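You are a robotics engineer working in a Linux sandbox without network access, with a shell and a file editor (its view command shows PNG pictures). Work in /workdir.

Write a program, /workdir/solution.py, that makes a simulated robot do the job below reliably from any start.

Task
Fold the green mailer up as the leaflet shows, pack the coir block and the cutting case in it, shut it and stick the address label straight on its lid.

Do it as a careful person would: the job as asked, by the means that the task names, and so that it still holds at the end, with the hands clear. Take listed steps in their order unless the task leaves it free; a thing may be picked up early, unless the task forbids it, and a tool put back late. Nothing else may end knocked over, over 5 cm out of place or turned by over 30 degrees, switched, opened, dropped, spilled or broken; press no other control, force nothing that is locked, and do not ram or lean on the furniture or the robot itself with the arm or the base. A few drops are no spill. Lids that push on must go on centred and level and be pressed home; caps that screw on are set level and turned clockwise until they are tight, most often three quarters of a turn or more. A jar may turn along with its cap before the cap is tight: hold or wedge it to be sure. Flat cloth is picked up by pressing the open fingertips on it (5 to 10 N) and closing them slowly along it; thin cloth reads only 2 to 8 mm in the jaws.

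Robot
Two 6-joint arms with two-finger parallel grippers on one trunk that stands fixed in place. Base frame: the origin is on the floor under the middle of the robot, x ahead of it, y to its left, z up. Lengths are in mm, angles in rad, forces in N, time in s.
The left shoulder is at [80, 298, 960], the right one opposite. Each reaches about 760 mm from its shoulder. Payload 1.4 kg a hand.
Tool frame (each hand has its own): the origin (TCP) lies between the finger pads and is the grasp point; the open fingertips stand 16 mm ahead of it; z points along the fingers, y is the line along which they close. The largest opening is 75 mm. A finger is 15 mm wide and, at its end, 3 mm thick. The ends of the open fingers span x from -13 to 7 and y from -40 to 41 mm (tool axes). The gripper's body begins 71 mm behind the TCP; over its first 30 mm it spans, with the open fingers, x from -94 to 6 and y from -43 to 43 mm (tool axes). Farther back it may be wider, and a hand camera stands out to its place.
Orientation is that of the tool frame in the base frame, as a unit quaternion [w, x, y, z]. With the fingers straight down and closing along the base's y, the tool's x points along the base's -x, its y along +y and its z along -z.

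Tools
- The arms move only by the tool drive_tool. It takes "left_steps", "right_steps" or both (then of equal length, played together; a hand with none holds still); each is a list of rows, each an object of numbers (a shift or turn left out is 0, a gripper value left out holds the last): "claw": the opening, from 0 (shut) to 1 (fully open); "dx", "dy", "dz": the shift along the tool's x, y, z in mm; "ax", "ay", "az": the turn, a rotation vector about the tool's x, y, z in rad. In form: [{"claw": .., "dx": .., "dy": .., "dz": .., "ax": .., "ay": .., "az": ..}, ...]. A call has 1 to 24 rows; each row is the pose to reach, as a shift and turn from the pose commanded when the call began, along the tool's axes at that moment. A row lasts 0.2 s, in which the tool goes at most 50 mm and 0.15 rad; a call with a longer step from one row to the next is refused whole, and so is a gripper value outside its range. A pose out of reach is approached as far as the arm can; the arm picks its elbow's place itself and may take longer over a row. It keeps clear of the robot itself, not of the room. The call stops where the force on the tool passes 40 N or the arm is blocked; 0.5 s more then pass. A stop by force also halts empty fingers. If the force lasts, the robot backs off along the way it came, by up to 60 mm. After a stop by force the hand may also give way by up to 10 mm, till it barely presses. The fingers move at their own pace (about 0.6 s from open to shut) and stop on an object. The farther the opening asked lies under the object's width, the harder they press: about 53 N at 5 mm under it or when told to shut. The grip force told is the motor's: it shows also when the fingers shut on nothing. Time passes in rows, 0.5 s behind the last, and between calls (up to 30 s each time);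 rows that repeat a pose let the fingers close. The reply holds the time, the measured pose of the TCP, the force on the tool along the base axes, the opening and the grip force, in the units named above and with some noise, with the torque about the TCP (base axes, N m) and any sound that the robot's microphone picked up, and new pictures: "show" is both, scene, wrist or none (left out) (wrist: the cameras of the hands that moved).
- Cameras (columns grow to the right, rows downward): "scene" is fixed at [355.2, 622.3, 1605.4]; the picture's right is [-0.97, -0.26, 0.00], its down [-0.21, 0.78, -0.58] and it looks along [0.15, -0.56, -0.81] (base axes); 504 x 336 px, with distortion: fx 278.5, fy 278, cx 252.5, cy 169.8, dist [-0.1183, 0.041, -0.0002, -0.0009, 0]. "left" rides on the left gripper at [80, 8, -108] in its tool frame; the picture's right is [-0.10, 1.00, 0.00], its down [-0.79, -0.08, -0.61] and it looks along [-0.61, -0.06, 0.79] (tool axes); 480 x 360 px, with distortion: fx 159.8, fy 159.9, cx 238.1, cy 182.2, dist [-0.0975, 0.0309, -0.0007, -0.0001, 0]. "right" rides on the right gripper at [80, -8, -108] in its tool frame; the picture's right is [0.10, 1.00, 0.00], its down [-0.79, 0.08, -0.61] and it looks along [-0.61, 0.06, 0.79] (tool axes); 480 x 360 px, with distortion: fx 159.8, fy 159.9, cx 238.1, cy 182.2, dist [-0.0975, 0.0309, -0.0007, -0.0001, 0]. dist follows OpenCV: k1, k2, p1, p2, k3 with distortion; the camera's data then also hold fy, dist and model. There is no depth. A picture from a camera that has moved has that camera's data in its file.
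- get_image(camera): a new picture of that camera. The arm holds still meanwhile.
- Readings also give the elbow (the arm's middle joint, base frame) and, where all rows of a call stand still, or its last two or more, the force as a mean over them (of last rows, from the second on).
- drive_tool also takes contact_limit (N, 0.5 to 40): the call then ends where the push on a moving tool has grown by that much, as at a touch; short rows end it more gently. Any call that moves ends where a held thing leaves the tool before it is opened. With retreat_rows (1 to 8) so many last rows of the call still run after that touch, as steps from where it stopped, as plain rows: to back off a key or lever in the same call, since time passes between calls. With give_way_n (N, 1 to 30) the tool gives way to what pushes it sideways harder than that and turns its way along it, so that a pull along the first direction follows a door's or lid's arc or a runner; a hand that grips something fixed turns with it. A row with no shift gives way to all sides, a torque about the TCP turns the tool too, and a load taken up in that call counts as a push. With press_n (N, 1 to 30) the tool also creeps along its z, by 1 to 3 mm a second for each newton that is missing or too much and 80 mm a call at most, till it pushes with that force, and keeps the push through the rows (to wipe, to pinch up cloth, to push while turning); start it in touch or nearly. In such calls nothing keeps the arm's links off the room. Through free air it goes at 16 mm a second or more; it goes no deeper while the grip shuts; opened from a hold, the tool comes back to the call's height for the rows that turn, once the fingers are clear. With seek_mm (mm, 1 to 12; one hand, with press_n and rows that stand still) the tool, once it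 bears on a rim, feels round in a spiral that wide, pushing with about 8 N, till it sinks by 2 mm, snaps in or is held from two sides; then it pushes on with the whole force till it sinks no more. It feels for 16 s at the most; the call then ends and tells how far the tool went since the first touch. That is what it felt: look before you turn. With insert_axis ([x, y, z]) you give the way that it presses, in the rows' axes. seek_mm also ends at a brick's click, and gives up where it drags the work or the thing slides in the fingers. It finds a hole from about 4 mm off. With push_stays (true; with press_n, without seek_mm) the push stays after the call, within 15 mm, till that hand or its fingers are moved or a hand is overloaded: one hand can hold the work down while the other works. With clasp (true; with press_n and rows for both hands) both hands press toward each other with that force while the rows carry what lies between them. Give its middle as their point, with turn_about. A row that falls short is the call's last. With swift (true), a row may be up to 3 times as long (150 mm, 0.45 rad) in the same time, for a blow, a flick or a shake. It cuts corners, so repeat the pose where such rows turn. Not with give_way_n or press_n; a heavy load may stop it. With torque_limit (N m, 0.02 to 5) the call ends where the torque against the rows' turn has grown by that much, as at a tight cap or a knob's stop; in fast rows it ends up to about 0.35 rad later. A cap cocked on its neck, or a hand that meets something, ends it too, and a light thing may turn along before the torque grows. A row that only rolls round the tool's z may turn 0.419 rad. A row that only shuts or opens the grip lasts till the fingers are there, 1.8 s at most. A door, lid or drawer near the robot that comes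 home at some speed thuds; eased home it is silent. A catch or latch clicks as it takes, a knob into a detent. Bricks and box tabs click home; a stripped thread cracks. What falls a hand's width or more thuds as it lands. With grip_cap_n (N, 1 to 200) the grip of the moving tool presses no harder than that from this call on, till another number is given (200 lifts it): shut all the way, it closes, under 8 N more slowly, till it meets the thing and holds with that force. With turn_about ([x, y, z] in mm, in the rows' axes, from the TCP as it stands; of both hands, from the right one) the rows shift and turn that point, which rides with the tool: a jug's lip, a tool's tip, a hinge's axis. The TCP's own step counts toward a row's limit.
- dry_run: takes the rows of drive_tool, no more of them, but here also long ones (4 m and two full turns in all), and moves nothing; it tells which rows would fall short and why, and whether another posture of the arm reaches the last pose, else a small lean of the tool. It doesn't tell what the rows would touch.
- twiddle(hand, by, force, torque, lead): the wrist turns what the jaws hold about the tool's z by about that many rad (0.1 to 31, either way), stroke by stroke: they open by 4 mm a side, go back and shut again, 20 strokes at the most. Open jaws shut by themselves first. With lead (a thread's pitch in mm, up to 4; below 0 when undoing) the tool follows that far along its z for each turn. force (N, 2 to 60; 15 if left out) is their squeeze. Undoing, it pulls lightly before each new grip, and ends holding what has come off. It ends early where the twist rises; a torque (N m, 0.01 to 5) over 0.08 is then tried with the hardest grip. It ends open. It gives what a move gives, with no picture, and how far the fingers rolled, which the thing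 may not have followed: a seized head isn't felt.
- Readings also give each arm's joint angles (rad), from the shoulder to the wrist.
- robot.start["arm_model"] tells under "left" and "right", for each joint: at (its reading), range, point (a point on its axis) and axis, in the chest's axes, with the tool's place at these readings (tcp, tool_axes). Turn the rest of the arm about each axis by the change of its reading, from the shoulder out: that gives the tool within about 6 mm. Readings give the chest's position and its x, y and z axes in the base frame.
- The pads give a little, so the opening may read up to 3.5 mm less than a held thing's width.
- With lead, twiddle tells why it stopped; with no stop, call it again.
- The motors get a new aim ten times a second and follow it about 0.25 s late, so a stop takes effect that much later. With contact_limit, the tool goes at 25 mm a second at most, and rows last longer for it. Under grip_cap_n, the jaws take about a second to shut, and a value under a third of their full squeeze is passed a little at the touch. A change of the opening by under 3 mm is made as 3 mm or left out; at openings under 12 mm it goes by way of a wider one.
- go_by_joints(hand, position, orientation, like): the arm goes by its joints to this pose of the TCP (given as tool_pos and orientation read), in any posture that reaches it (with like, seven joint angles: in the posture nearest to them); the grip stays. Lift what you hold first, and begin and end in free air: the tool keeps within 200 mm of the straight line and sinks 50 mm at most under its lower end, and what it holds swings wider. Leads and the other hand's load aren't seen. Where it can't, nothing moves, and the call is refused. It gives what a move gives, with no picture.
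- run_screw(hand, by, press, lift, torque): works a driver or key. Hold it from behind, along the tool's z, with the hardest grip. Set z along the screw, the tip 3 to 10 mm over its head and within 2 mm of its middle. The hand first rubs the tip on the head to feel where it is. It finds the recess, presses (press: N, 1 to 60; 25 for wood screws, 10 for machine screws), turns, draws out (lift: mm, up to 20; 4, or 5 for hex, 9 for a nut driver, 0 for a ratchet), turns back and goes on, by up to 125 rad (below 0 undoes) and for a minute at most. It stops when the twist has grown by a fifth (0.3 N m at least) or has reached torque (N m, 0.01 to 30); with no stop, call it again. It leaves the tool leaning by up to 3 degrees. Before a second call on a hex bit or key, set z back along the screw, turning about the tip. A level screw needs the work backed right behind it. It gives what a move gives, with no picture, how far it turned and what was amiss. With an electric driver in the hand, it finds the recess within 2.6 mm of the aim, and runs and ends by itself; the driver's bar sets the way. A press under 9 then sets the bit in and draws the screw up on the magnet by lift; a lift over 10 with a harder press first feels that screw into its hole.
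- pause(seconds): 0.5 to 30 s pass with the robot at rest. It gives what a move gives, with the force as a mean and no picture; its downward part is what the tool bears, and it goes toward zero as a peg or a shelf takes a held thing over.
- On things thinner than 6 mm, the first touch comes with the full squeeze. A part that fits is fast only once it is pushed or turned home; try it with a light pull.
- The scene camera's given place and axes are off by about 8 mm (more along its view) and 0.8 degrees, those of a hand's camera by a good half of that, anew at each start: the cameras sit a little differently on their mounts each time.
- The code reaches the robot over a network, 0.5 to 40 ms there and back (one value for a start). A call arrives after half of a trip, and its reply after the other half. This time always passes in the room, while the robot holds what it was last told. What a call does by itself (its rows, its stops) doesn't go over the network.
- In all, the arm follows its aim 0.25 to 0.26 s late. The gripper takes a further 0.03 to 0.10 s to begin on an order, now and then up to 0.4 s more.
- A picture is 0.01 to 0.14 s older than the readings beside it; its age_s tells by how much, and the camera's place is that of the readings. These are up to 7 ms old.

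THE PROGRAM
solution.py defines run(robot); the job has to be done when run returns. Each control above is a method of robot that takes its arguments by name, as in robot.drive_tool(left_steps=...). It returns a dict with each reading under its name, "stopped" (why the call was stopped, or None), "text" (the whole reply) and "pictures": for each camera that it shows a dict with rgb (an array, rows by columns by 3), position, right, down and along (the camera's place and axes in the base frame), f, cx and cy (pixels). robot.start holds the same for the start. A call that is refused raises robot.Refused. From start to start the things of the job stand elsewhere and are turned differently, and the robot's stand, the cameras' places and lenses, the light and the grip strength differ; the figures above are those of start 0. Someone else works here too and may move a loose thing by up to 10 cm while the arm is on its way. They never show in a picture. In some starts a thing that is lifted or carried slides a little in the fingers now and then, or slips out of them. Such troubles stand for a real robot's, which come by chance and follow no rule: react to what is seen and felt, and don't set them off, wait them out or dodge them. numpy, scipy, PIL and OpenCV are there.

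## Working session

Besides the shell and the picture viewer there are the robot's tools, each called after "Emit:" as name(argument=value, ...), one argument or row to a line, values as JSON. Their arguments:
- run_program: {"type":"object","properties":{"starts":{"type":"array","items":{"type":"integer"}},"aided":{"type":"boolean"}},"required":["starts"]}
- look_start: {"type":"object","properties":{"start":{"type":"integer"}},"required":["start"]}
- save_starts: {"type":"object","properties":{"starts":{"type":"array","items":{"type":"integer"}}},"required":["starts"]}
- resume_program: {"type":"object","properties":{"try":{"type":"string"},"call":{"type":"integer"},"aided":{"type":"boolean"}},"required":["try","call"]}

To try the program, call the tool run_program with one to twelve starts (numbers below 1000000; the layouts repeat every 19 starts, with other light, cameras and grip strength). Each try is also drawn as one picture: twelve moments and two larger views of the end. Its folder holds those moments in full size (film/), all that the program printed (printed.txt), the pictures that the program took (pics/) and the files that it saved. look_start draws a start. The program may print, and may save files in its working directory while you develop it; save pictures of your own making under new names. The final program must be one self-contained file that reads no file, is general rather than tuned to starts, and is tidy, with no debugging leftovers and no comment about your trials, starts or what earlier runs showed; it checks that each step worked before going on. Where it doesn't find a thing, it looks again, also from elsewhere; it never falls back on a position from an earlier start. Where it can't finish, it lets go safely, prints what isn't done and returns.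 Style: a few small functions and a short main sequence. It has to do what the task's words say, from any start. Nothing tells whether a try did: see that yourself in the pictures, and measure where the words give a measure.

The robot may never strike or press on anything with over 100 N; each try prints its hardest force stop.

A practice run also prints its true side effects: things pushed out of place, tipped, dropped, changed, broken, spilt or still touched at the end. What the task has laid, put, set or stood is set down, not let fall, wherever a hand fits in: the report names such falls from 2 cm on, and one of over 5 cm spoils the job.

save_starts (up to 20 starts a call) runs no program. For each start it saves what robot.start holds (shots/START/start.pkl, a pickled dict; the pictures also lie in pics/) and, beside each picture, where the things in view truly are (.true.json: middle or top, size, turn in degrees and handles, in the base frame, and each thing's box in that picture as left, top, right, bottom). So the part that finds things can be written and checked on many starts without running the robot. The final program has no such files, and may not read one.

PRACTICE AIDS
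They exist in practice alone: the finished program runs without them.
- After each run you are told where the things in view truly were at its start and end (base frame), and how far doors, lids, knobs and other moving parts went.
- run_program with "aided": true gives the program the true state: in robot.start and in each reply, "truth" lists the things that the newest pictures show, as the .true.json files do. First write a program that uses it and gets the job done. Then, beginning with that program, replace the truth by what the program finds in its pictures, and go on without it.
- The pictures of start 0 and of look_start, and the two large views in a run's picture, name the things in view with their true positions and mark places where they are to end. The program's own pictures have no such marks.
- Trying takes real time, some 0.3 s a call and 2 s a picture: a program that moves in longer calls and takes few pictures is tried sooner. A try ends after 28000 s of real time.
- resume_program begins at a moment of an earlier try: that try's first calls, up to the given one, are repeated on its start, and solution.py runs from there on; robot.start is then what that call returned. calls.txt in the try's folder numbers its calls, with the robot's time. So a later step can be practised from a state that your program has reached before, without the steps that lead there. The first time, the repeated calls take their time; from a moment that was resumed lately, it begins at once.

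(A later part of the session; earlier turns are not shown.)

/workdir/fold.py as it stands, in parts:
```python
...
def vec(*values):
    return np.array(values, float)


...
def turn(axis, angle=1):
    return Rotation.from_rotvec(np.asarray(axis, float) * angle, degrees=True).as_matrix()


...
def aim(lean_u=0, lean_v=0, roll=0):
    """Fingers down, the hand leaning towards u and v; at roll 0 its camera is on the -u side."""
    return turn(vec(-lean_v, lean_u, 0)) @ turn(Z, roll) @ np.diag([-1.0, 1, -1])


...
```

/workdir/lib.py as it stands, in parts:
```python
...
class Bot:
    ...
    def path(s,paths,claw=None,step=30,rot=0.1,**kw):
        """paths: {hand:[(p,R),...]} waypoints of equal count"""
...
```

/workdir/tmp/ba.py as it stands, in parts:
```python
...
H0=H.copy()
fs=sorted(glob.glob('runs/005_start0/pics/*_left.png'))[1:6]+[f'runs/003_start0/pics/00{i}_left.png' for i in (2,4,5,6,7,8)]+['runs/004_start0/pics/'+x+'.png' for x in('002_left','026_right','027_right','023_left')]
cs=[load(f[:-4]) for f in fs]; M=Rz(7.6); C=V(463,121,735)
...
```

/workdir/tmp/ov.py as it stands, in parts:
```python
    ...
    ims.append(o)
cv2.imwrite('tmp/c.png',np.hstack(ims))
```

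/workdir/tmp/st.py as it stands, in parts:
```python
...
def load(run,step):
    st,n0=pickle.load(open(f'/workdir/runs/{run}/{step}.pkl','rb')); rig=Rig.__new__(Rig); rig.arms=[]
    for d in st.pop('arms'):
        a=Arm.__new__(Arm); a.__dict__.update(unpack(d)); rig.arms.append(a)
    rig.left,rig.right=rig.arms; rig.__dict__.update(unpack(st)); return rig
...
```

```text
truly, at the start (base frame, mm): green mailer middle [451.0, -16.0, 736.0], turned -31.0 degrees; coir block middle [349.0, 460.0, 743.0], turned 127.0 degrees; green mailer inside top [453.0, -12.0, 738.0], turned -31.0 degrees; cutting case middle [414.0, 337.0, 743.0], turned 20.0 degrees; address label middle [329.0, -313.0, 810.0], turned -102.0 degrees; green mailer left front ear middle [311.0, -25.0, 736.0], turned to -0.0 degrees (shut 90.0, open 0.0); green mailer left lid wing middle [443.0, 176.0, 736.0], turned to 0.0 degrees (shut 90.0, open 0.0); green mailer front wall middle [409.0, -85.0, 736.0], turned to 0.0 degrees (shut 90.0, open 0.0); green mailer left back ear middle [394.0, 112.0, 736.0], turned to 0.0 degrees (shut 90.0, open 0.0); green mailer left outer wall middle [344.0, 49.0, 736.0], turned to -0.0 degrees (shut 90.0, open 0.0); green mailer left wall top middle [315.0, 66.0, 736.0], turned to -0.0 degrees (shut 90.0, open 0.0); green mailer left inner wall middle [288.0, 82.0, 736.0], turned to -0.0 degrees (shut 90.0, open 0.0); green mailer lid middle [534.0, 121.0, 736.0], turned to -0.0 degrees (shut 90.0, open 0.0); green mailer right front ear middle [508.0, -143.0, 736.0], turned to -0.0 degrees (shut 90.0, open 0.0); label feeder middle [376.0, -323.0, 772.0], turned -102.0 degrees; green mailer tuck flap middle [573.0, 186.0, 736.0], turned to -0.0 degrees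 (shut 90.0, open 0.0)
truly, at the end (base frame, mm): green mailer inside top [491.0, -46.0, 738.0], turned -92.0 degrees; address label middle [488.0, -44.0, 795.0], turned -91.0 degrees; label feeder middle [376.0, -323.0, 772.0], turned -102.0 degrees; green mailer right wall top middle [484.0, -138.0, 796.0], turned to 82.7 degrees (shut 90.0, open 0.0); green mailer right outer wall middle [484.0, -142.0, 766.0], turned to 89.6 degrees (shut 90.0, open 0.0); green mailer right inner wall middle [484.0, -135.0, 768.0], turned to 96.5 degrees (shut 90.0, open 0.0); green mailer right lid wing middle [486.0, -131.0, 772.0], turned to 89.0 degrees (shut 90.0, open 0.0); green mailer left wall top middle [490.0, 47.0, 796.0], turned to 87.2 degrees (shut 90.0, open 0.0); green mailer front wall middle [435.0, -44.0, 766.0], turned to 89.3 degrees (shut 90.0, open 0.0); green mailer tuck flap middle [438.0, -44.0, 765.0], turned to 88.1 degrees (shut 90.0, open 0.0); green mailer lid middle [488.0, -46.0, 793.0], turned to 91.5 degrees (shut 90.0, open 0.0); green mailer left outer wall middle [491.0, 50.0, 766.0], turned to 89.5 degrees (shut 90.0, open 0.0); green mailer left inner wall middle [490.0, 43.0, 767.0], turned to 92.1 degrees (shut 90.0, open 0.0)
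truly, parts that move: green mailer left front ear turns from 90 (shut) to 0 (open) degrees: -0 at the start, -30.8 to 155.8 on the way, 89.4 at the end; green mailer left lid wing turns from 90 (shut) to 0 (open) degrees: 0 at the start, 0 to 172 on the way, 103.3 at the end; green mailer front wall turns from 90 (shut) to 0 (open) degrees: 0 at the start, 0 to 149.4 on the way, 89.3 at the end; green mailer left back ear turns from 90 (shut) to 0 (open) degrees: 0 at the start, -1.2 to 156.1 on the way, 89.5 at the end; green mailer left outer wall turns from 90 (shut) to 0 (open) degrees: -0 at the start, -4.9 to 90.4 on the way, 89.5 at the end; green mailer left wall top turns from 90 (shut) to 0 (open) degrees: -0 at the start, -4.5 to 99.2 on the way, 87.2 at the end; green mailer left inner wall turns from 90 (shut) to 0 (open) degrees: -0 at the start, -4.4 to 110.6 on the way, 92.1 at the end; green mailer lid turns from 90 (shut) to 0 (open) degrees: -0 at the start, -13.9 to 91.5 on the way, 91.5 at the end
stick_label: the mailer was not seen
smooth_label: no free way for the right arm

start 67: the program ran to its end; ended at 889 s after 420 calls; force stops 0; side effects: none; picture: runs/109_start67/film.png
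truly, at the start (base frame, mm): green mailer middle [379.0, 11.0, 736.0], turned -122.0 degrees; coir block middle [319.0, 303.0, 743.0], turned 48.0 degrees; green mailer inside top [382.0, 9.0, 738.0], turned -122.0 degrees; cutting case middle [476.0, 376.0, 743.0], turned 69.0 degrees; address label middle [463.0, -340.0, 810.0], turned -95.0 degrees; green mailer right outer wall middle [313.0, -95.0, 736.0], turned to -0.0 degrees (shut 90.0, open 0.0); green mailer right wall top middle [296.0, -123.0, 736.0], turned to -0.0 degrees (shut 90.0, open 0.0); green mailer right inner wall middle [279.0, -151.0, 736.0], turned to 0.0 degrees (shut 90.0, open 0.0); green mailer right back ear middle [386.0, -128.0, 736.0], turned to 0.0 degrees (shut 90.0, open 0.0); green mailer right front ear middle [251.0, -45.0, 736.0], turned to -0.0 degrees (shut 90.0, open 0.0); green mailer left front ear middle [371.0, 151.0, 736.0], turned to -0.0 degrees (shut 90.0, open 0.0); green mailer back wall middle [448.0, -31.0, 736.0], turned to -0.0 degrees (shut 90.0, open 0.0); green mailer left inner wall middle [479.0, 173.0, 736.0], turned to -0.0 degrees (shut 90.0, open 0.0); green mailer front wall middle [310.0, 54.0, 736.0], turned to 0.0 degrees (shut 90.0, open 0.0); green mailer left wall top middle [462.0, 146.0, 736.0], turned to -0.0 degrees (shut 90.0, open 0.0); green mailer right lid wing middle [460.0, -163.0, 736.0], turned to 0.0 degrees (shut 90.0, open 0.0)
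truly, at the end (base frame, mm): green mailer inside top [496.0, -51.0, 738.0], turned -87.0 degrees; address label middle [492.0, -51.0, 795.0], turned -87.0 degrees; label feeder middle [511.0, -344.0, 772.0], turned -95.0 degrees; green mailer right wall top middle [496.0, -144.0, 796.0], turned to 87.3 degrees (shut 90.0, open 0.0); green mailer right outer wall middle [496.0, -147.0, 766.0], turned to 89.5 degrees (shut 90.0, open 0.0); green mailer right inner wall middle [496.0, -140.0, 767.0], turned to 92.0 degrees (shut 90.0, open 0.0); green mailer right lid wing middle [497.0, -135.0, 772.0], turned to 91.2 degrees (shut 90.0, open 0.0); green mailer front wall middle [440.0, -53.0, 766.0], turned to 89.3 degrees (shut 90.0, open 0.0); green mailer tuck flap middle [443.0, -53.0, 765.0], turned to 88.1 degrees (shut 90.0, open 0.0); green mailer lid middle [492.0, -51.0, 793.0], turned to 91.5 degrees (shut 90.0, open 0.0); green mailer left wall top middle [488.0, 41.0, 796.0], turned to 87.3 degrees (shut 90.0, open 0.0); green mailer left front ear middle [459.0, 40.0, 765.0], turned to 89.4 degrees (shut 90.0, open 0.0); green mailer left outer wall middle [488.0, 45.0, 766.0], turned to 89.5 degrees (shut 90.0, open 0.0)
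truly, parts that move: green mailer right outer wall turns from 90 (shut) to 0 (open) degrees: -0 at the start, -1.9 to 90.4 on the way, 89.5 at the end; green mailer right wall top turns from 90 (shut) to 0 (open) degrees: -0 at the start, -0.2 to 98.8 on the way, 87.3 at the end; green mailer right inner wall turns from 90 (shut) to 0 (open) degrees: 0 at the start, -0.1 to 111.5 on the way, 92 at the end; green mailer right back ear turns from 90 (shut) to 0 (open) degrees: 0 at the start, -6.5 to 158.4 on the way, 89.5 at the end; green mailer right front ear turns from 90 (shut) to 0 (open) degrees: -0 at the start, -28.3 to 155.6 on the way, 89.4 at the end; green mailer left front ear turns from 90 (shut) to 0 (open) degrees: -0 at the start, -28.3 to 155.8 on the way, 89.4 at the end; green mailer back wall turns from 90 (shut) to 0 (open) degrees: -0 at the start, -0.1 to 91.3 on the way, 91.2 at the end; green mailer left inner wall turns from 90 (shut) to 0 (open) degrees: -0 at the start, -1.3 to 110.1 on the way, 91.9 at the end
pack_case: the fingers did not get round the cutting case

start 68: the program ran to its end; ended at 832 s after 393 calls; force stops 0; side effects: none; picture: runs/109_start68/film.png
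truly, at the start (base frame, mm): green mailer middle [405.0, 69.0, 736.0], turned -94.0 degrees; coir block middle [408.0, 389.0, 743.0], turned 51.0 degrees; green mailer inside top [409.0, 69.0, 738.0], turned -94.0 degrees; cutting case middle [583.0, 403.0, 743.0], turned 32.0 degrees; address label middle [457.0, -289.0, 810.0], turned -53.0 degrees; green mailer left inner wall middle [420.0, 259.0, 736.0], turned to -0.0 degrees (shut 90.0, open 0.0); green mailer left wall top middle [418.0, 227.0, 736.0], turned to -0.0 degrees (shut 90.0, open 0.0); green mailer left front ear middle [335.0, 190.0, 736.0], turned to -0.0 degrees (shut 90.0, open 0.0); green mailer left outer wall middle [415.0, 194.0, 736.0], turned to -0.0 degrees (shut 90.0, open 0.0); green mailer right front ear middle [317.0, -39.0, 736.0], turned to -0.0 degrees (shut 90.0, open 0.0); green mailer left back ear middle [494.0, 177.0, 736.0], turned to 0.0 degrees (shut 90.0, open 0.0); green mailer right outer wall middle [396.0, -56.0, 736.0], turned to -0.0 degrees (shut 90.0, open 0.0); green mailer right wall top middle [393.0, -89.0, 736.0], turned to -0.0 degrees (shut 90.0, open 0.0); green mailer front wall middle [325.0, 75.0, 736.0], turned to 0.0 degrees (shut 90.0, open 0.0); green mailer right inner wall middle [391.0, -121.0, 736.0], turned to -0.0 degrees (shut 90.0, open 0.0); green mailer right back ear middle [476.0, -52.0, 736.0], turned to 0.0 degrees (shut 90.0, open 0.0)
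truly, at the end (base frame, mm): green mailer inside top [484.0, -52.0, 738.0], turned -89.0 degrees; address label middle [482.0, -53.0, 795.0], turned -88.0 degrees; label feeder middle [496.0, -260.0, 772.0], turned -53.0 degrees; green mailer right wall top middle [481.0, -145.0, 796.0], turned to 88.0 degrees (shut 90.0, open 0.0); green mailer right front ear middle [452.0, -145.0, 765.0], turned to 89.4 degrees (shut 90.0, open 0.0); green mailer right outer wall middle [482.0, -148.0, 766.0], turned to 89.5 degrees (shut 90.0, open 0.0); green mailer right inner wall middle [481.0, -141.0, 767.0], turned to 91.3 degrees (shut 90.0, open 0.0); green mailer right lid wing middle [483.0, -135.0, 772.0], turned to 93.7 degrees (shut 90.0, open 0.0); green mailer front wall middle [428.0, -53.0, 766.0], turned to 89.3 degrees (shut 90.0, open 0.0); green mailer tuck flap middle [431.0, -53.0, 765.0], turned to 88.1 degrees (shut 90.0, open 0.0); green mailer lid middle [481.0, -52.0, 793.0], turned to 91.5 degrees (shut 90.0, open 0.0); green mailer left wall top middle [479.0, 41.0, 796.0], turned to 88.3 degrees (shut 90.0, open 0.0); green mailer left front ear middle [450.0, 40.0, 765.0], turned to 89.4 degrees (shut 90.0, open 0.0); green mailer left outer wall middle [479.0, 44.0, 766.0], turned to 89.5 degrees (shut 90.0, open 0.0); green mailer left inner wall middle [479.0, 37.0, 767.0], turned to 91.0 degrees (shut 90.0, open 0.0)
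truly, parts that move: green mailer left inner wall turns from 90 (shut) to 0 (open) degrees: -0 at the start, -2.7 to 110.4 on the way, 91 at the end; green mailer left wall top turns from 90 (shut) to 0 (open) degrees: -0 at the start, -4.3 to 99.5 on the way, 88.3 at the end; green mailer left front ear turns from 90 (shut) to 0 (open) degrees: -0 at the start, -30.1 to 155.2 on the way, 89.4 at the end; green mailer left outer wall turns from 90 (shut) to 0 (open) degrees: -0 at the start, -5.3 to 90.4 on the way, 89.5 at the end; green mailer right front ear turns from 90 (shut) to 0 (open) degrees: -0 at the start, -30.1 to 153 on the way, 89.4 at the end; green mailer left back ear turns from 90 (shut) to 0 (open) degrees: 0 at the start, -1.2 to 157.6 on the way, 89.5 at the end; green mailer right outer wall turns from 90 (shut) to 0 (open) degrees: -0 at the start, -0 to 90.4 on the way, 89.5 at the end; green mailer right wall top turns from 90 (shut) to 0 (open) degrees: -0 at the start, -0.1 to 98.7 on the way, 88 at the end

start 69: the program ran to its end; ended at 917 s after 445 calls; force stops 0; side effects: none; picture: runs/109_start69/film.png
truly, at the start (base frame, mm): green mailer middle [511.0, 2.0, 736.0], turned 100.0 degrees; coir block middle [402.0, 390.0, 743.0], turned -118.0 degrees; green mailer inside top [507.0, 1.0, 738.0], turned 100.0 degrees; cutting case middle [617.0, 352.0, 743.0], turned 128.0 degrees; address label middle [502.0, -315.0, 810.0], turned -115.0 degrees; green mailer left lid wing middle [371.0, -131.0, 736.0], turned to 0.0 degrees (shut 90.0, open 0.0); green mailer tuck flap middle [278.0, -40.0, 736.0], turned to -0.0 degrees (shut 90.0, open 0.0); green mailer lid middle [353.0, -26.0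, 736.0], turned to -0.0 degrees (shut 90.0, open 0.0); green mailer left back ear middle [453.0, -125.0, 736.0], turned to 0.0 degrees (shut 90.0, open 0.0); green mailer back wall middle [431.0, -12.0, 736.0], turned to -0.0 degrees (shut 90.0, open 0.0); green mailer right lid wing middle [334.0, 78.0, 736.0], turned to 0.0 degrees (shut 90.0, open 0.0); green mailer right back ear middle [412.0, 101.0, 736.0], turned to 0.0 degrees (shut 90.0, open 0.0); green mailer right inner wall middle [477.0, 189.0, 736.0], turned to -0.0 degrees (shut 90.0, open 0.0); green mailer right wall top middle [483.0, 158.0, 736.0], turned to -0.0 degrees (shut 90.0, open 0.0); green mailer right outer wall middle [489.0, 126.0, 736.0], turned to -0.0 degrees (shut 90.0, open 0.0); green mailer left outer wall middle [533.0, -122.0, 736.0], turned to -0.0 degrees (shut 90.0, open 0.0)
truly, at the end (base frame, mm): green mailer inside top [478.0, -32.0, 738.0], turned -92.0 degrees; address label middle [472.0, -34.0, 795.0], turned -89.0 degrees; label feeder middle [546.0, -336.0, 772.0], turned -115.0 degrees; green mailer right wall top middle [472.0, -124.0, 796.0], turned to 88.5 degrees (shut 90.0, open 0.0); green mailer right front ear middle [442.0, -123.0, 765.0], turned to 89.4 degrees (shut 90.0, open 0.0); green mailer right outer wall middle [471.0, -128.0, 766.0], turned to 89.5 degrees (shut 90.0, open 0.0); green mailer right inner wall middle [472.0, -121.0, 767.0], turned to 90.8 degrees (shut 90.0, open 0.0); green mailer right lid wing middle [473.0, -115.0, 772.0], turned to 93.7 degrees (shut 90.0, open 0.0); green mailer left wall top middle [477.0, 61.0, 796.0], turned to 85.0 degrees (shut 90.0, open 0.0); green mailer left front ear middle [448.0, 62.0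, 765.0], turned to 89.4 degrees (shut 90.0, open 0.0); green mailer left outer wall middle [478.0, 64.0, 766.0], turned to 89.5 degrees (shut 90.0, open 0.0); green mailer left inner wall middle [477.0, 57.0, 767.0], turned to 94.3 degrees (shut 90.0, open 0.0); green mailer front wall middle [423.0, -30.0, 766.0], turned to 89.3 degrees (shut 90.0, open 0.0); green mailer lid middle [475.0, -32.0, 793.0], turned to 91.5 degrees (shut 90.0, open 0.0); green mailer tuck flap middle [426.0, -30.0, 765.0], turned to 88.1 degrees (shut 90.0, open 0.0)
truly, parts that move: green mailer left lid wing turns from 90 (shut) to 0 (open) degrees: 0 at the start, 0 to 172 on the way, 103.3 at the end; green mailer tuck flap turns from 90 (shut) to 0 (open) degrees: -0 at the start, -5.4 to 142.7 on the way, 88.1 at the end; green mailer lid turns from 90 (shut) to 0 (open) degrees: -0 at the start, -13.4 to 91.5 on the way, 91.5 at the end; green mailer left back ear turns from 90 (shut) to 0 (open) degrees: 0 at the start, -1.2 to 158.1 on the way, 89.5 at the end; green mailer back wall turns from 90 (shut) to 0 (open) degrees: -0 at the start, -0 to 91.3 on the way, 91.2 at the end; green mailer right lid wing turns from 90 (shut) to 0 (open) degrees: 0 at the start, 0 to 159.2 on the way, 93.7 at the end; green mailer right back ear turns from 90 (shut) to 0 (open) degrees: 0 at the start, -5.3 to 155.8 on the way, 89.5 at the end; green mailer right inner wall turns from 90 (shut) to 0 (open) degrees: -0 at the start, -0 to 111.3 on the way, 90.8 at the end
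clear_table: the fingers did not get round the cutting case

start 70: the program ran to its end; ended at 876 s after 419 calls; force stops 0; side effects: none; picture: runs/109_start70/film.png
truly, at the start (base frame, mm): green mailer middle [500.0, 85.0, 736.0], turned 61.0 degrees; coir block middle [432.0, 473.0, 743.0], turned 22.0 degrees; green mailer inside top [496.0, 87.0, 738.0], turned 61.0 degrees; cutting case middle [640.0, 396.0, 743.0], turned 90.0 degrees; address label middle [433.0, -247.0, 810.0], turned -113.0 degrees; green mailer right lid wing middle [409.0, 255.0, 736.0], turned to 0.0 degrees (shut 90.0, open 0.0); green mailer tuck flap middle [292.0, 198.0, 736.0], turned to -0.0 degrees (shut 90.0, open 0.0); green mailer lid middle [359.0, 161.0, 736.0], turned to -0.0 degrees (shut 90.0, open 0.0); green mailer right back ear middle [485.0, 224.0, 736.0], turned to 0.0 degrees (shut 90.0, open 0.0); green mailer left lid wing middle [308.0, 68.0, 736.0], turned to 0.0 degrees (shut 90.0, open 0.0); green mailer left back ear middle [375.0, 22.0, 736.0], turned to 0.0 degrees (shut 90.0, open 0.0); green mailer left inner wall middle [409.0, -82.0, 736.0], turned to -0.0 degrees (shut 90.0, open 0.0); green mailer back wall middle [429.0, 124.0, 736.0], turned to -0.0 degrees (shut 90.0, open 0.0); green mailer left wall top middle [424.0, -54.0, 736.0], turned to -0.0 degrees (shut 90.0, open 0.0); green mailer left outer wall middle [440.0, -25.0, 736.0], turned to -0.0 degrees (shut 90.0, open 0.0); green mailer right outer wall middle [560.0, 195.0, 736.0], turned to -0.0 degrees (shut 90.0, open 0.0)
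truly, at the end (base frame, mm): green mailer inside top [503.0, -51.0, 738.0], turned -87.0 degrees; address label middle [498.0, -54.0, 795.0], turned -86.0 degrees; label feeder middle [477.0, -266.0, 772.0], turned -113.0 degrees; green mailer right wall top middle [503.0, -144.0, 796.0], turned to 88.1 degrees (shut 90.0, open 0.0); green mailer right outer wall middle [504.0, -147.0, 766.0], turned to 89.5 degrees (shut 90.0, open 0.0); green mailer right inner wall middle [503.0, -140.0, 767.0], turned to 91.2 degrees (shut 90.0, open 0.0); green mailer right lid wing middle [504.0, -134.0, 772.0], turned to 93.0 degrees (shut 90.0, open 0.0); green mailer front wall middle [447.0, -54.0, 766.0], turned to 89.3 degrees (shut 90.0, open 0.0); green mailer tuck flap middle [450.0, -54.0, 765.0], turned to 88.1 degrees (shut 90.0, open 0.0); green mailer lid middle [499.0, -51.0, 793.0], turned to 91.4 degrees (shut 90.0, open 0.0); green mailer left wall top middle [494.0, 41.0, 796.0], turned to 85.7 degrees (shut 90.0, open 0.0)
truly, parts that move: green mailer right lid wing turns from 90 (shut) to 0 (open) degrees: 0 at the start, -0.3 to 158.2 on the way, 93 at the end; green mailer tuck flap turns from 90 (shut) to 0 (open) degrees: -0 at the start, -5.6 to 145 on the way, 88.1 at the end; green mailer lid turns from 90 (shut) to 0 (open) degrees: -0 at the start, -14.1 to 91.5 on the way, 91.4 at the end; green mailer right back ear turns from 90 (shut) to 0 (open) degrees: 0 at the start, -5.8 to 158.7 on the way, 89.5 at the end; green mailer left lid wing turns from 90 (shut) to 0 (open) degrees: 0 at the start, 0 to 172 on the way, 103.3 at the end; green mailer left back ear turns from 90 (shut) to 0 (open) degrees: 0 at the start, -1.3 to 156 on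 the way, 89.5 at the end; green mailer left inner wall turns from 90 (shut) to 0 (open) degrees: -0 at the start, -4 to 111.5 on the way, 93.6 at the end; green mailer back wall turns from 90 (shut) to 0 (open) degrees: -0 at the start, -0 to 91.3 on the way, 91.2 at the end
pack_case: the cutting case is not in the hand

start 71: the program ran to its end; ended at 926 s after 445 calls; force stops 0; side effects: none; picture: runs/109_start71/film.png
truly, at the start (base frame, mm): green mailer middle [436.0, -30.0, 736.0], turned -145.0 degrees; coir block middle [404.0, 190.0, 743.0], turned 94.0 degrees; green mailer inside top [439.0, -33.0, 738.0], turned -145.0 degrees; cutting case middle [535.0, 277.0, 743.0], turned 58.0 degrees; address label middle [434.0, -366.0, 810.0], turned -96.0 degrees; green mailer right wall top middle [307.0, -121.0, 736.0], turned to -0.0 degrees (shut 90.0, open 0.0); green mailer right inner wall middle [281.0, -140.0, 736.0], turned to -0.0 degrees (shut 90.0, open 0.0); green mailer right outer wall middle [334.0, -102.0, 736.0], turned to -0.0 degrees (shut 90.0, open 0.0); green mailer right back ear middle [388.0, -161.0, 736.0], turned to 0.0 degrees (shut 90.0, open 0.0); green mailer right front ear middle [296.0, -31.0, 736.0], turned to -0.0 degrees (shut 90.0, open 0.0); green mailer right lid wing middle [442.0, -222.0, 736.0], turned to 0.0 degrees (shut 90.0, open 0.0); green mailer back wall middle [483.0, -96.0, 736.0], turned to -0.0 degrees (shut 90.0, open 0.0); green mailer front wall middle [390.0, 36.0, 736.0], turned to 0.0 degrees (shut 90.0, open 0.0); green mailer lid middle [529.0, -161.0, 736.0], turned to -0.0 degrees (shut 90.0, open 0.0); green mailer left front ear middle [484.0, 101.0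, 736.0], turned to -0.0 degrees (shut 90.0, open 0.0); label feeder middle [481.0, -371.0, 772.0], turned -96.0 degrees
truly, at the end (base frame, mm): green mailer inside top [494.0, -48.0, 738.0], turned -90.0 degrees; address label middle [486.0, -50.0, 795.0], turned -89.0 degrees; label feeder middle [481.0, -371.0, 772.0], turned -96.0 degrees; green mailer right wall top middle [490.0, -140.0, 796.0], turned to 86.9 degrees (shut 90.0, open 0.0); green mailer right outer wall middle [490.0, -144.0, 766.0], turned to 89.5 degrees (shut 90.0, open 0.0); green mailer right inner wall middle [490.0, -137.0, 767.0], turned to 92.3 degrees (shut 90.0, open 0.0); green mailer right lid wing middle [491.0, -132.0, 772.0], turned to 91.7 degrees (shut 90.0, open 0.0); green mailer front wall middle [438.0, -48.0, 766.0], turned to 89.3 degrees (shut 90.0, open 0.0); green mailer left wall top middle [490.0, 45.0, 796.0], turned to 83.4 degrees (shut 90.0, open 0.0); green mailer tuck flap middle [441.0, -48.0, 765.0], turned to 88.1 degrees (shut 90.0, open 0.0); green mailer lid middle [491.0, -48.0, 793.0], turned to 91.4 degrees (shut 90.0, open 0.0); green mailer left front ear middle [461.0, 45.0, 765.0], turned to 89.4 degrees (shut 90.0, open 0.0); green mailer left outer wall middle [490.0, 48.0, 766.0], turned to 89.6 degrees (shut 90.0, open 0.0); green mailer left inner wall middle [490.0, 41.0, 768.0], turned to 95.9 degrees (shut 90.0, open 0.0)
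truly, parts that move: green mailer right wall top turns from 90 (shut) to 0 (open) degrees: -0 at the start, -0.1 to 98.3 on the way, 86.9 at the end; green mailer right inner wall turns from 90 (shut) to 0 (open) degrees: -0 at the start, -0 to 110.7 on the way, 92.3 at the end; green mailer right outer wall turns from 90 (shut) to 0 (open) degrees: -0 at the start, -1 to 90.4 on the way, 89.5 at the end; green mailer right back ear turns from 90 (shut) to 0 (open) degrees: 0 at the start, -6.6 to 158.2 on the way, 89.5 at the end; green mailer right front ear turns from 90 (shut) to 0 (open) degrees: -0 at the start, -28.9 to 157 on the way, 89.4 at the end; green mailer right lid wing turns from 90 (shut) to 0 (open) degrees: 0 at the start, 0 to 156 on the way, 91.7 at the end; green mailer back wall turns from 90 (shut) to 0 (open) degrees: -0 at the start, -0 to 91.3 on the way, 91.2 at the end; green mailer front wall turns from 90 (shut) to 0 (open) degrees: 0 at the start, 0 to 149 on the way, 89.3 at the end
pack_case: stopped in row 7 (left hand): the held thing left the tool; the commanded pose is now the measured one

start 72: the program ran to its end; ended at 852 s after 411 calls; force stops 0; side effects: none; picture: runs/109_start72/film.png
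truly, at the start (base frame, mm): green mailer middle [359.0, 78.0, 736.0], turned -86.0 degrees; coir block middle [344.0, 369.0, 743.0], turned 162.0 degrees; green mailer inside top [363.0, 78.0, 738.0], turned -86.0 degrees; cutting case middle [474.0, 422.0, 743.0], turned -11.0 degrees; address label middle [342.0, -303.0, 810.0], turned -108.0 degrees; green mailer left inner wall middle [345.0, 268.0, 736.0], turned to -0.0 degrees (shut 90.0, open 0.0); green mailer right front ear middle [288.0, -42.0, 736.0], turned to -0.0 degrees (shut 90.0, open 0.0); green mailer left wall top middle [347.0, 236.0, 736.0], turned to -0.0 degrees (shut 90.0, open 0.0); green mailer left outer wall middle [350.0, 203.0, 736.0], turned to -0.0 degrees (shut 90.0, open 0.0); green mailer front wall middle [278.0, 72.0, 736.0], turned to 0.0 degrees (shut 90.0, open 0.0); green mailer right outer wall middle [368.0, -47.0, 736.0], turned to -0.0 degrees (shut 90.0, open 0.0); green mailer left front ear middle [271.0, 187.0, 736.0], turned to -0.0 degrees (shut 90.0, open 0.0); green mailer right wall top middle [371.0, -80.0, 736.0], turned to -0.0 degrees (shut 90.0, open 0.0); green mailer left back ear middle [430.0, 199.0, 736.0], turned to 0.0 degrees (shut 90.0, open 0.0); green mailer right inner wall middle [373.0, -112.0, 736.0], turned to -0.0 degrees (shut 90.0, open 0.0); green mailer right back ear middle [447.0, -31.0, 736.0], turned to 0.0 degrees (shut 90.0, open 0.0)
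truly, at the end (base frame, mm): green mailer inside top [483.0, -28.0, 738.0], turned -84.0 degrees; address label middle [482.0, -29.0, 795.0], turned -83.0 degrees; label feeder middle [388.0, -318.0, 772.0], turned -108.0 degrees; green mailer right wall top middle [489.0, -121.0, 796.0], turned to 87.8 degrees (shut 90.0, open 0.0); green mailer right front ear middle [460.0, -124.0, 765.0], turned to 89.4 degrees (shut 90.0, open 0.0); green mailer right outer wall middle [489.0, -124.0, 766.0], turned to 89.5 degrees (shut 90.0, open 0.0); green mailer right inner wall middle [488.0, -117.0, 767.0], turned to 91.5 degrees (shut 90.0, open 0.0); green mailer right lid wing middle [489.0, -112.0, 772.0], turned to 91.4 degrees (shut 90.0, open 0.0); green mailer left wall top middle [469.0, 63.0, 796.0], turned to 88.7 degrees (shut 90.0, open 0.0); green mailer left front ear middle [440.0, 60.0, 765.0], turned to 89.4 degrees (shut 90.0, open 0.0); green mailer left outer wall middle [469.0, 67.0, 766.0], turned to 89.5 degrees (shut 90.0, open 0.0); green mailer left inner wall middle [470.0, 60.0, 767.0], turned to 90.6 degrees (shut 90.0, open 0.0); green mailer front wall middle [428.0, -34.0, 766.0], turned to 89.3 degrees (shut 90.0, open 0.0); green mailer tuck flap middle [431.0, -34.0, 765.0], turned to 88.1 degrees (shut 90.0, open 0.0); green mailer lid middle [480.0, -29.0, 793.0], turned to 91.4 degrees (shut 90.0, open 0.0)
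truly, parts that move: green mailer left inner wall turns from 90 (shut) to 0 (open) degrees: -0 at the start, -2.9 to 110.4 on the way, 90.6 at the end; green mailer right front ear turns from 90 (shut) to 0 (open) degrees: -0 at the start, -30 to 150.6 on the way, 89.4 at the end; green mailer left wall top turns from 90 (shut) to 0 (open) degrees: -0 at the start, -4.1 to 99.2 on the way, 88.7 at the end; green mailer left outer wall turns from 90 (shut) to 0 (open) degrees: -0 at the start, -6.3 to 90.4 on the way, 89.5 at the end; green mailer front wall turns from 90 (shut) to 0 (open) degrees: 0 at the start, 0 to 149.3 on the way, 89.3 at the end; green mailer right outer wall turns from 90 (shut) to 0 (open) degrees: -0 at the start, -1 to 90.4 on the way, 89.5 at the end; green mailer left front ear turns from 90 (shut) to 0 (open) degrees: -0 at the start, -30 to 155.2 on the way, 89.4 at the end; green mailer right wall top turns from 90 (shut) to 0 (open) degrees: -0 at the start, -0.1 to 98.7 on the way, 87.8 at the end
pack_case: the fingers did not get round the cutting case

start 73: the program ran to its end; ended at 836 s after 396 calls; force stops 0; side effects: none; picture: runs/109_start73/film.png
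truly, at the start (base frame, mm): green mailer middle [471.0, 53.0, 736.0], turned -121.0 degrees; coir block middle [455.0, 328.0, 743.0], turned 13.0 degrees; green mailer inside top [474.0, 51.0, 738.0], turned -121.0 degrees; cutting case middle [596.0, 289.0, 743.0], turned -45.0 degrees; address label middle [543.0, -332.0, 810.0], turned -60.0 degrees; green mailer left front ear middle [463.0, 193.0, 736.0], turned to -0.0 degrees (shut 90.0, open 0.0); green mailer right front ear middle [343.0, -4.0, 736.0], turned to -0.0 degrees (shut 90.0, open 0.0); green mailer front wall middle [402.0, 95.0, 736.0], turned to 0.0 degrees (shut 90.0, open 0.0); green mailer right inner wall middle [371.0, -109.0, 736.0], turned to -0.0 degrees (shut 90.0, open 0.0); green mailer right wall top middle [388.0, -82.0, 736.0], turned to -0.0 degrees (shut 90.0, open 0.0); green mailer right outer wall middle [405.0, -54.0, 736.0], turned to -0.0 degrees (shut 90.0, open 0.0); green mailer left outer wall middle [536.0, 160.0, 736.0], turned to -0.0 degrees (shut 90.0, open 0.0); green mailer left wall top middle [553.0, 188.0, 736.0], turned to -0.0 degrees (shut 90.0, open 0.0); green mailer left inner wall middle [570.0, 215.0, 736.0], turned to -0.0 degrees (shut 90.0, open 0.0); green mailer right back ear middle [479.0, -86.0, 736.0], turned to 0.0 degrees (shut 90.0, open 0.0); green mailer left back ear middle [598.0, 110.0, 736.0], turned to 0.0 degrees (shut 90.0, open 0.0)
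truly, at the end (base frame, mm): green mailer inside top [498.0, -66.0, 738.0], turned -93.0 degrees; address label middle [494.0, -66.0, 795.0], turned -91.0 degrees; green mailer right wall top middle [489.0, -158.0, 796.0], turned to 86.6 degrees (shut 90.0, open 0.0); label feeder middle [585.0, -308.0, 772.0], turned -60.0 degrees; green mailer right outer wall middle [489.0, -161.0, 766.0], turned to 89.5 degrees (shut 90.0, open 0.0); green mailer right inner wall middle [489.0, -154.0, 767.0], turned to 92.7 degrees (shut 90.0, open 0.0); green mailer right lid wing middle [491.0, -150.0, 772.0], turned to 90.8 degrees (shut 90.0, open 0.0); green mailer front wall middle [442.0, -63.0, 766.0], turned to 89.3 degrees (shut 90.0, open 0.0); green mailer tuck flap middle [445.0, -63.0, 765.0], turned to 88.1 degrees (shut 90.0, open 0.0); green mailer lid middle [494.0, -65.0, 793.0], turned to 91.5 degrees (shut 90.0, open 0.0)
truly, parts that move: green mailer left front ear turns from 90 (shut) to 0 (open) degrees: -0 at the start, -29.1 to 154.4 on the way, 89.4 at the end; green mailer right front ear turns from 90 (shut) to 0 (open) degrees: -0 at the start, -29.1 to 152.5 on the way, 89.4 at the end; green mailer front wall turns from 90 (shut) to 0 (open) degrees: 0 at the start, 0 to 149 on the way, 89.3 at the end; green mailer right inner wall turns from 90 (shut) to 0 (open) degrees: -0 at the start, -0 to 110.8 on the way, 92.7 at the end; green mailer right wall top turns from 90 (shut) to 0 (open) degrees: -0 at the start, -0.1 to 98.8 on the way, 86.6 at the end; green mailer right outer wall turns from 90 (shut) to 0 (open) degrees: -0 at the start, -0.8 to 90.4 on the way, 89.5 at the end; green mailer left outer wall turns from 90 (shut) to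 0 (open) degrees: -0 at the start, -4.9 to 90.4 on the way, 89.5 at the end; green mailer left wall top turns from 90 (shut) to 0 (open) degrees: -0 at the start, -4 to 99.3 on the way, 88.9 at the end

start 74: the program ran to its end; ended at 837 s after 400 calls; force stops 0; side effects: none; picture: runs/109_start74/film.png
truly, at the start (base frame, mm): green mailer middle [429.0, -65.0, 736.0], turned -75.0 degrees; coir block middle [443.0, 331.0, 743.0], turned 31.0 degrees; green mailer inside top [433.0, -64.0, 738.0], turned -75.0 degrees; cutting case middle [530.0, 200.0, 743.0], turned -46.0 degrees; address label middle [409.0, -416.0, 810.0], turned -103.0 degrees; green mailer right front ear middle [382.0, -197.0, 736.0], turned to -0.0 degrees (shut 90.0, open 0.0); green mailer left inner wall middle [379.0, 119.0, 736.0], turned to -0.0 degrees (shut 90.0, open 0.0); green mailer left wall top middle [388.0, 88.0, 736.0], turned to -0.0 degrees (shut 90.0, open 0.0); green mailer left front ear middle [322.0, 25.0, 736.0], turned to -0.0 degrees (shut 90.0, open 0.0); green mailer left outer wall middle [396.0, 56.0, 736.0], turned to -0.0 degrees (shut 90.0, open 0.0); green mailer front wall middle [351.0, -86.0, 736.0], turned to 0.0 degrees (shut 90.0, open 0.0); green mailer right outer wall middle [462.0, -186.0, 736.0], turned to -0.0 degrees (shut 90.0, open 0.0); green mailer right wall top middle [470.0, -218.0, 736.0], turned to -0.0 degrees (shut 90.0, open 0.0); green mailer right inner wall middle [479.0, -249.0, 736.0], turned to -0.0 degrees (shut 90.0, open 0.0); green mailer left back ear middle [476.0, 67.0, 736.0], turned to 0.0 degrees (shut 90.0, open 0.0); green mailer right back ear middle [536.0, -155.0,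 736.0], turned to 0.0 degrees (shut 90.0, open 0.0)
truly, at the end (base frame, mm): green mailer inside top [499.0, -56.0, 738.0], turned -92.0 degrees; address label middle [496.0, -55.0, 795.0], turned -91.0 degrees; label feeder middle [456.0, -427.0, 772.0], turned -103.0 degrees; green mailer right wall top middle [492.0, -149.0, 796.0], turned to 86.6 degrees (shut 90.0, open 0.0); green mailer right outer wall middle [492.0, -152.0, 766.0], turned to 89.5 degrees (shut 90.0, open 0.0); green mailer right inner wall middle [492.0, -145.0, 767.0], turned to 92.7 degrees (shut 90.0, open 0.0); green mailer right lid wing middle [494.0, -141.0, 772.0], turned to 90.0 degrees (shut 90.0, open 0.0); green mailer front wall middle [443.0, -54.0, 766.0], turned to 89.3 degrees (shut 90.0, open 0.0); green mailer tuck flap middle [446.0, -55.0, 765.0], turned to 88.1 degrees (shut 90.0, open 0.0); green mailer lid middle [496.0, -56.0, 793.0], turned to 91.5 degrees (shut 90.0, open 0.0); green mailer left wall top middle [498.0, 37.0, 795.0], turned to 91.2 degrees (shut 90.0, open 0.0); green mailer left front ear middle [469.0, 37.0, 765.0], turned to 89.4 degrees (shut 90.0, open 0.0)
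truly, parts that move: green mailer right front ear turns from 90 (shut) to 0 (open) degrees: -0 at the start, -28.6 to 154.6 on the way, 89.4 at the end; green mailer left inner wall turns from 90 (shut) to 0 (open) degrees: -0 at the start, -3.3 to 111.2 on the way, 88.1 at the end; green mailer left wall top turns from 90 (shut) to 0 (open) degrees: -0 at the start, -4.7 to 99.3 on the way, 91.2 at the end; green mailer left front ear turns from 90 (shut) to 0 (open) degrees: -0 at the start, -28.6 to 156.2 on the way, 89.4 at the end; green mailer left outer wall turns from 90 (shut) to 0 (open) degrees: -0 at the start, -5.7 to 90.4 on the way, 89.5 at the end; green mailer front wall turns from 90 (shut) to 0 (open) degrees: 0 at the start, 0 to 148.9 on the way, 89.3 at the end; green mailer right outer wall turns from 90 (shut) to 0 (open) degrees: -0 at the start, -0 to 90.4 on the way, 89.5 at the end; green mailer right wall top turns from 90 (shut) to 0 (open) degrees: -0 at the start, -0.1 to 98.4 on the way, 86.6 at the end
```

```bash
cd /workdir; ls runs/109_start66; ls runs/109_start66/pics | tail -30 | tr '\n' ' '; ls runs/109_start66/film | tr '\n' ' '; tail -5 runs/109_start66/calls.txt | cut -c1-250
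```

```text
calls.txt
film
film.png
pics
printed.txt
solution.py
328_right.json 328_right.png 337_left.json 337_left.png 348_right.json 348_right.png 358_right.json 358_right.png 361_right.json 361_right.png 367_right.json 367_right.png 378_right.json 378_right.png 387_right.json 387_right.png 389_right.json 389_right.png 401_left.json 401_left.png 413_right.json 413_right.png 419_left.json 419_left.png 421_left.json 421_left.png 423_left.json 423_left.png 457_left.json 457_left.png 00_0s.png 01_24s.png 02_69s.png 03_101s.png 04_158s.png 05_201s.png 06_279s.png 07_350s.png 08_485s.png 09_602s.png 10_789s.png 11_858s.png 406 848.9 s drive_tool
407 850.8 s drive_tool
408 850.8 s get_image
409 856.5 s drive_tool
410 858.0 s drive_tool
```

View /workdir/runs/109_start66/film.png

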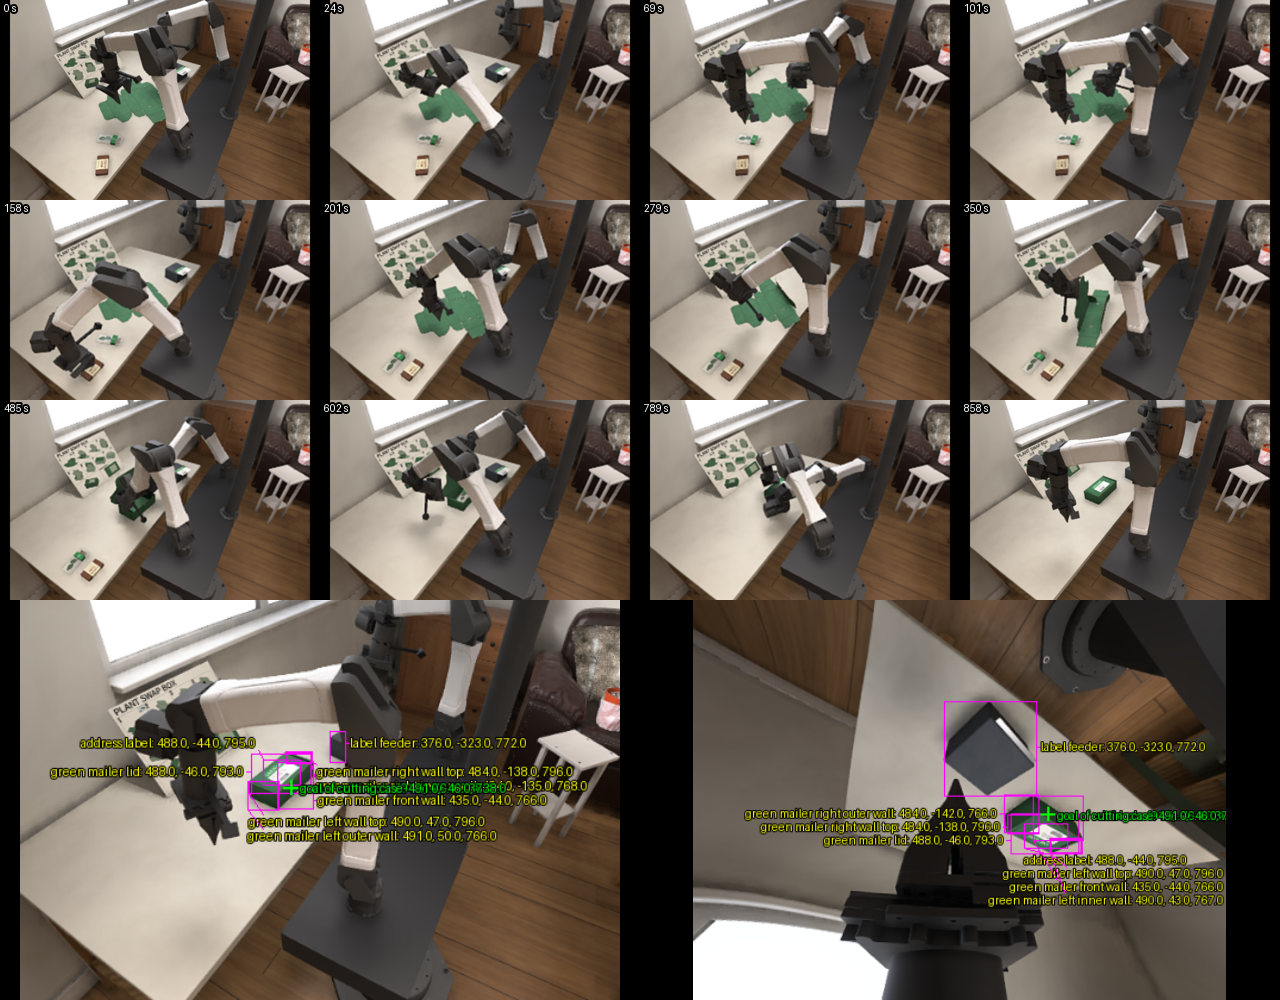

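```bash
cd /workdir; cat > chk.py <<'EOF'
#!/usr/bin/env python3
"""chk.py RUNPREFIX : per try, the last look into the box and the last look at the label -> tmp/c.png"""
import sys, glob, json, cv2, numpy as np
sys.path.insert(0,'/workdir')
from fold import aim, turn, Z, vec
want = turn(Z, 2) @ aim(-30,-20,75) @ vec(-0.61, 0.06, 0.79)
tiles=[]
for run in sorted(glob.glob(f'runs/{sys.argv[1]}_*'), key=lambda r:int(r.split('start')[1])):
    R=sorted(glob.glob(run+'/pics/*_right.json')); L=sorted(glob.glob(run+'/pics/*_left.png'))
    R=[r for r in R[-14:]]
    def d(r):
        j=json.load(open(r)); return np.degrees(np.arccos(np.dot(j['along'],want)/np.linalg.norm(j['along'])/np.linalg.norm(want)))
    best=min(map(d,R)); r=[x for x in R if d(x)<best+1][-1]
    a=cv2.imread(r[:-4]+'png')[0:230,140:370]; b=cv2.imread(L[-1])[10:240,90:390]
    t=np.hstack([cv2.convertScaleAbs(a,alpha=1.35),b]); cv2.putText(t,run.split('/')[1],(2,12),0,.45,(0,255,255),1); tiles.append(t)
while len(tiles)%3: tiles.append(0*tiles[0])
cv2.imwrite('tmp/c.png',np.vstack([np.hstack(tiles[i:i+3]) for i in range(0,len(tiles),3)]))
EOF
chmod +x chk.py; ./chk.py 109; cat runs/109_start66/pics/457_left.json | head -c 400
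```

```text
{"position": [458.9, -64.7, 980.6], "right": [-0.6328, 0.5247, -0.5693], "down": [0.2884, 0.8422, 0.4556], "along": [0.7186, 0.1241, -0.6843], "f": 159.8, "cx": 238.1, "cy": 182.2, "fy": 159.9, "dist": [-0.0975, 0.0309, -0.0007, -0.0001, 0], "model": "radial", "age_s": 0.05}
```

View /workdir/tmp/c.png

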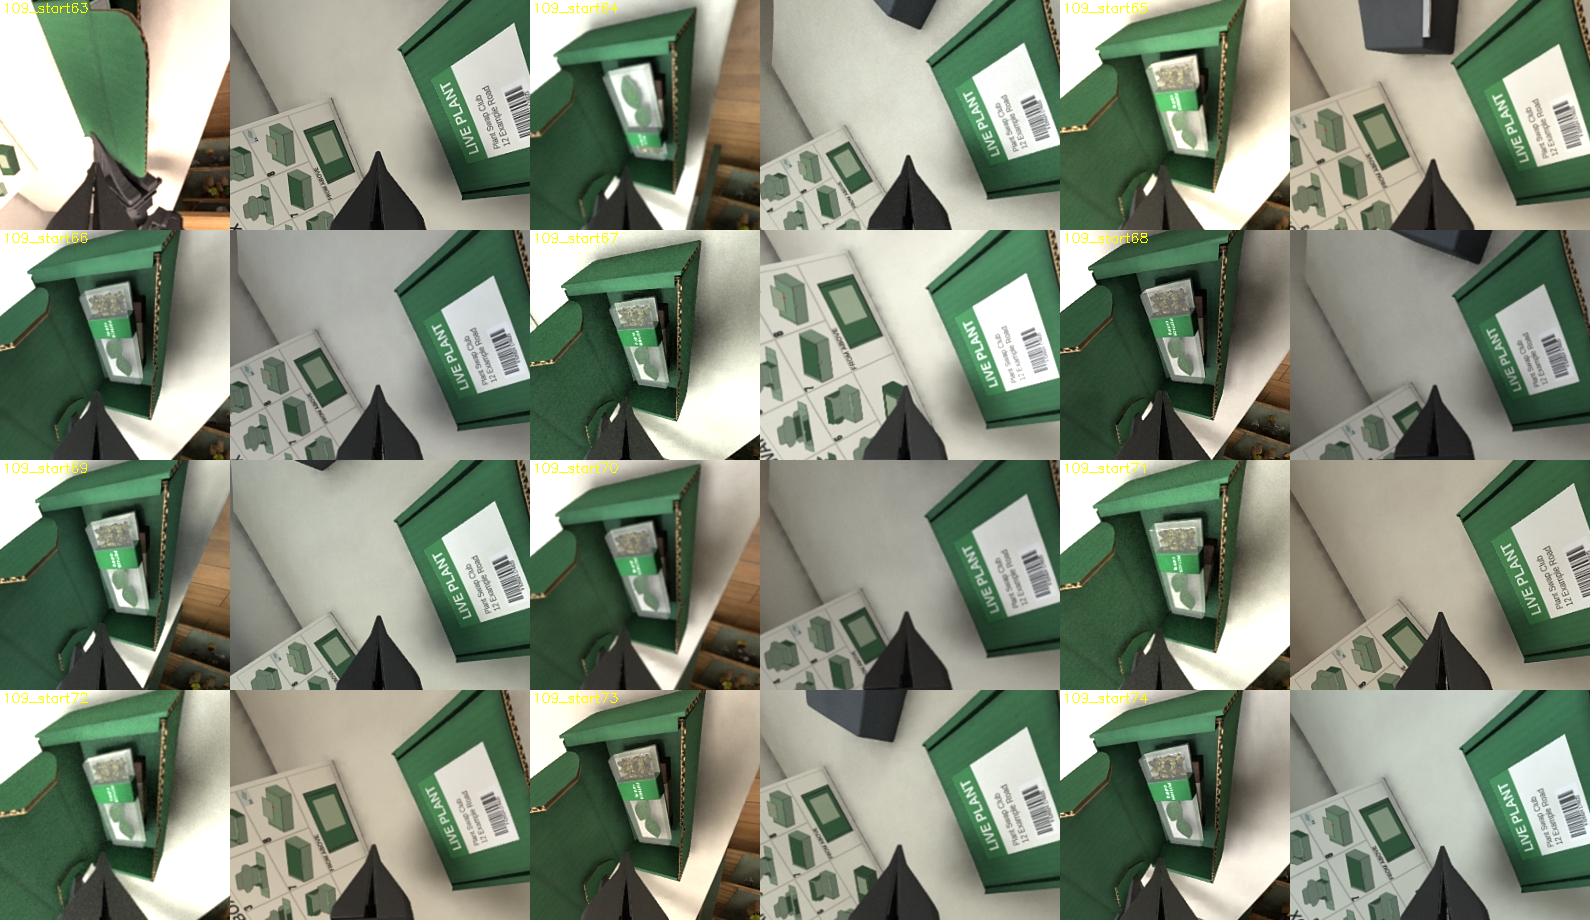

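```bash
cd /workdir; ./b 'show=("hand_over_lid","shut_lid"), resume="107_start57/shut_lid", stop="stick_label", hack="""
def hand_over_lid(rig):
    left, right = rig.arms
    angle = 64 + np.clip(67 - rig.angles[\"lid\"], -2, 3)
    rig.go(right, on_lid(64, 0, -30, 10, force=1.5), step=6)
    rig.go(left, holding_lid(left, angle), step=4)
    left.holds = None
    out = holding_lid(left, angle, gap=12)
    rig.go(left, out, Way())
    rig.go(left, behind(out, 88), step=45)
    rig.go(left, behind(holding_lid(left, 60), 100), step=10)
"""' ; grep '=====' runs/107_start57/log.txt | tail -5; grep -n '^CFG' -A3 solution.py | cut -c1-200; python3 -m py_compile solution.py
```

```text
===== fold_wings call 297 984s
===== centre_case call 328 1134s
===== shut_lid call 331 1157s
===== stick_label call 355 1245s
===== smooth_label call 379 1335s
2103:CFG = dict(quiet=('travel','survey','rest','stroke','park','settle','pick','bring','set_down'), show=("hand_over_lid","shut_lid"), resume="107_start57/shut_lid", stop="stick_label", hack="""
2104-def hand_over_lid(rig):
2105-    left, right = rig.arms
2106-    angle = 64 + np.clip(67 - rig.angles[\"lid\"], -2, 3)
```

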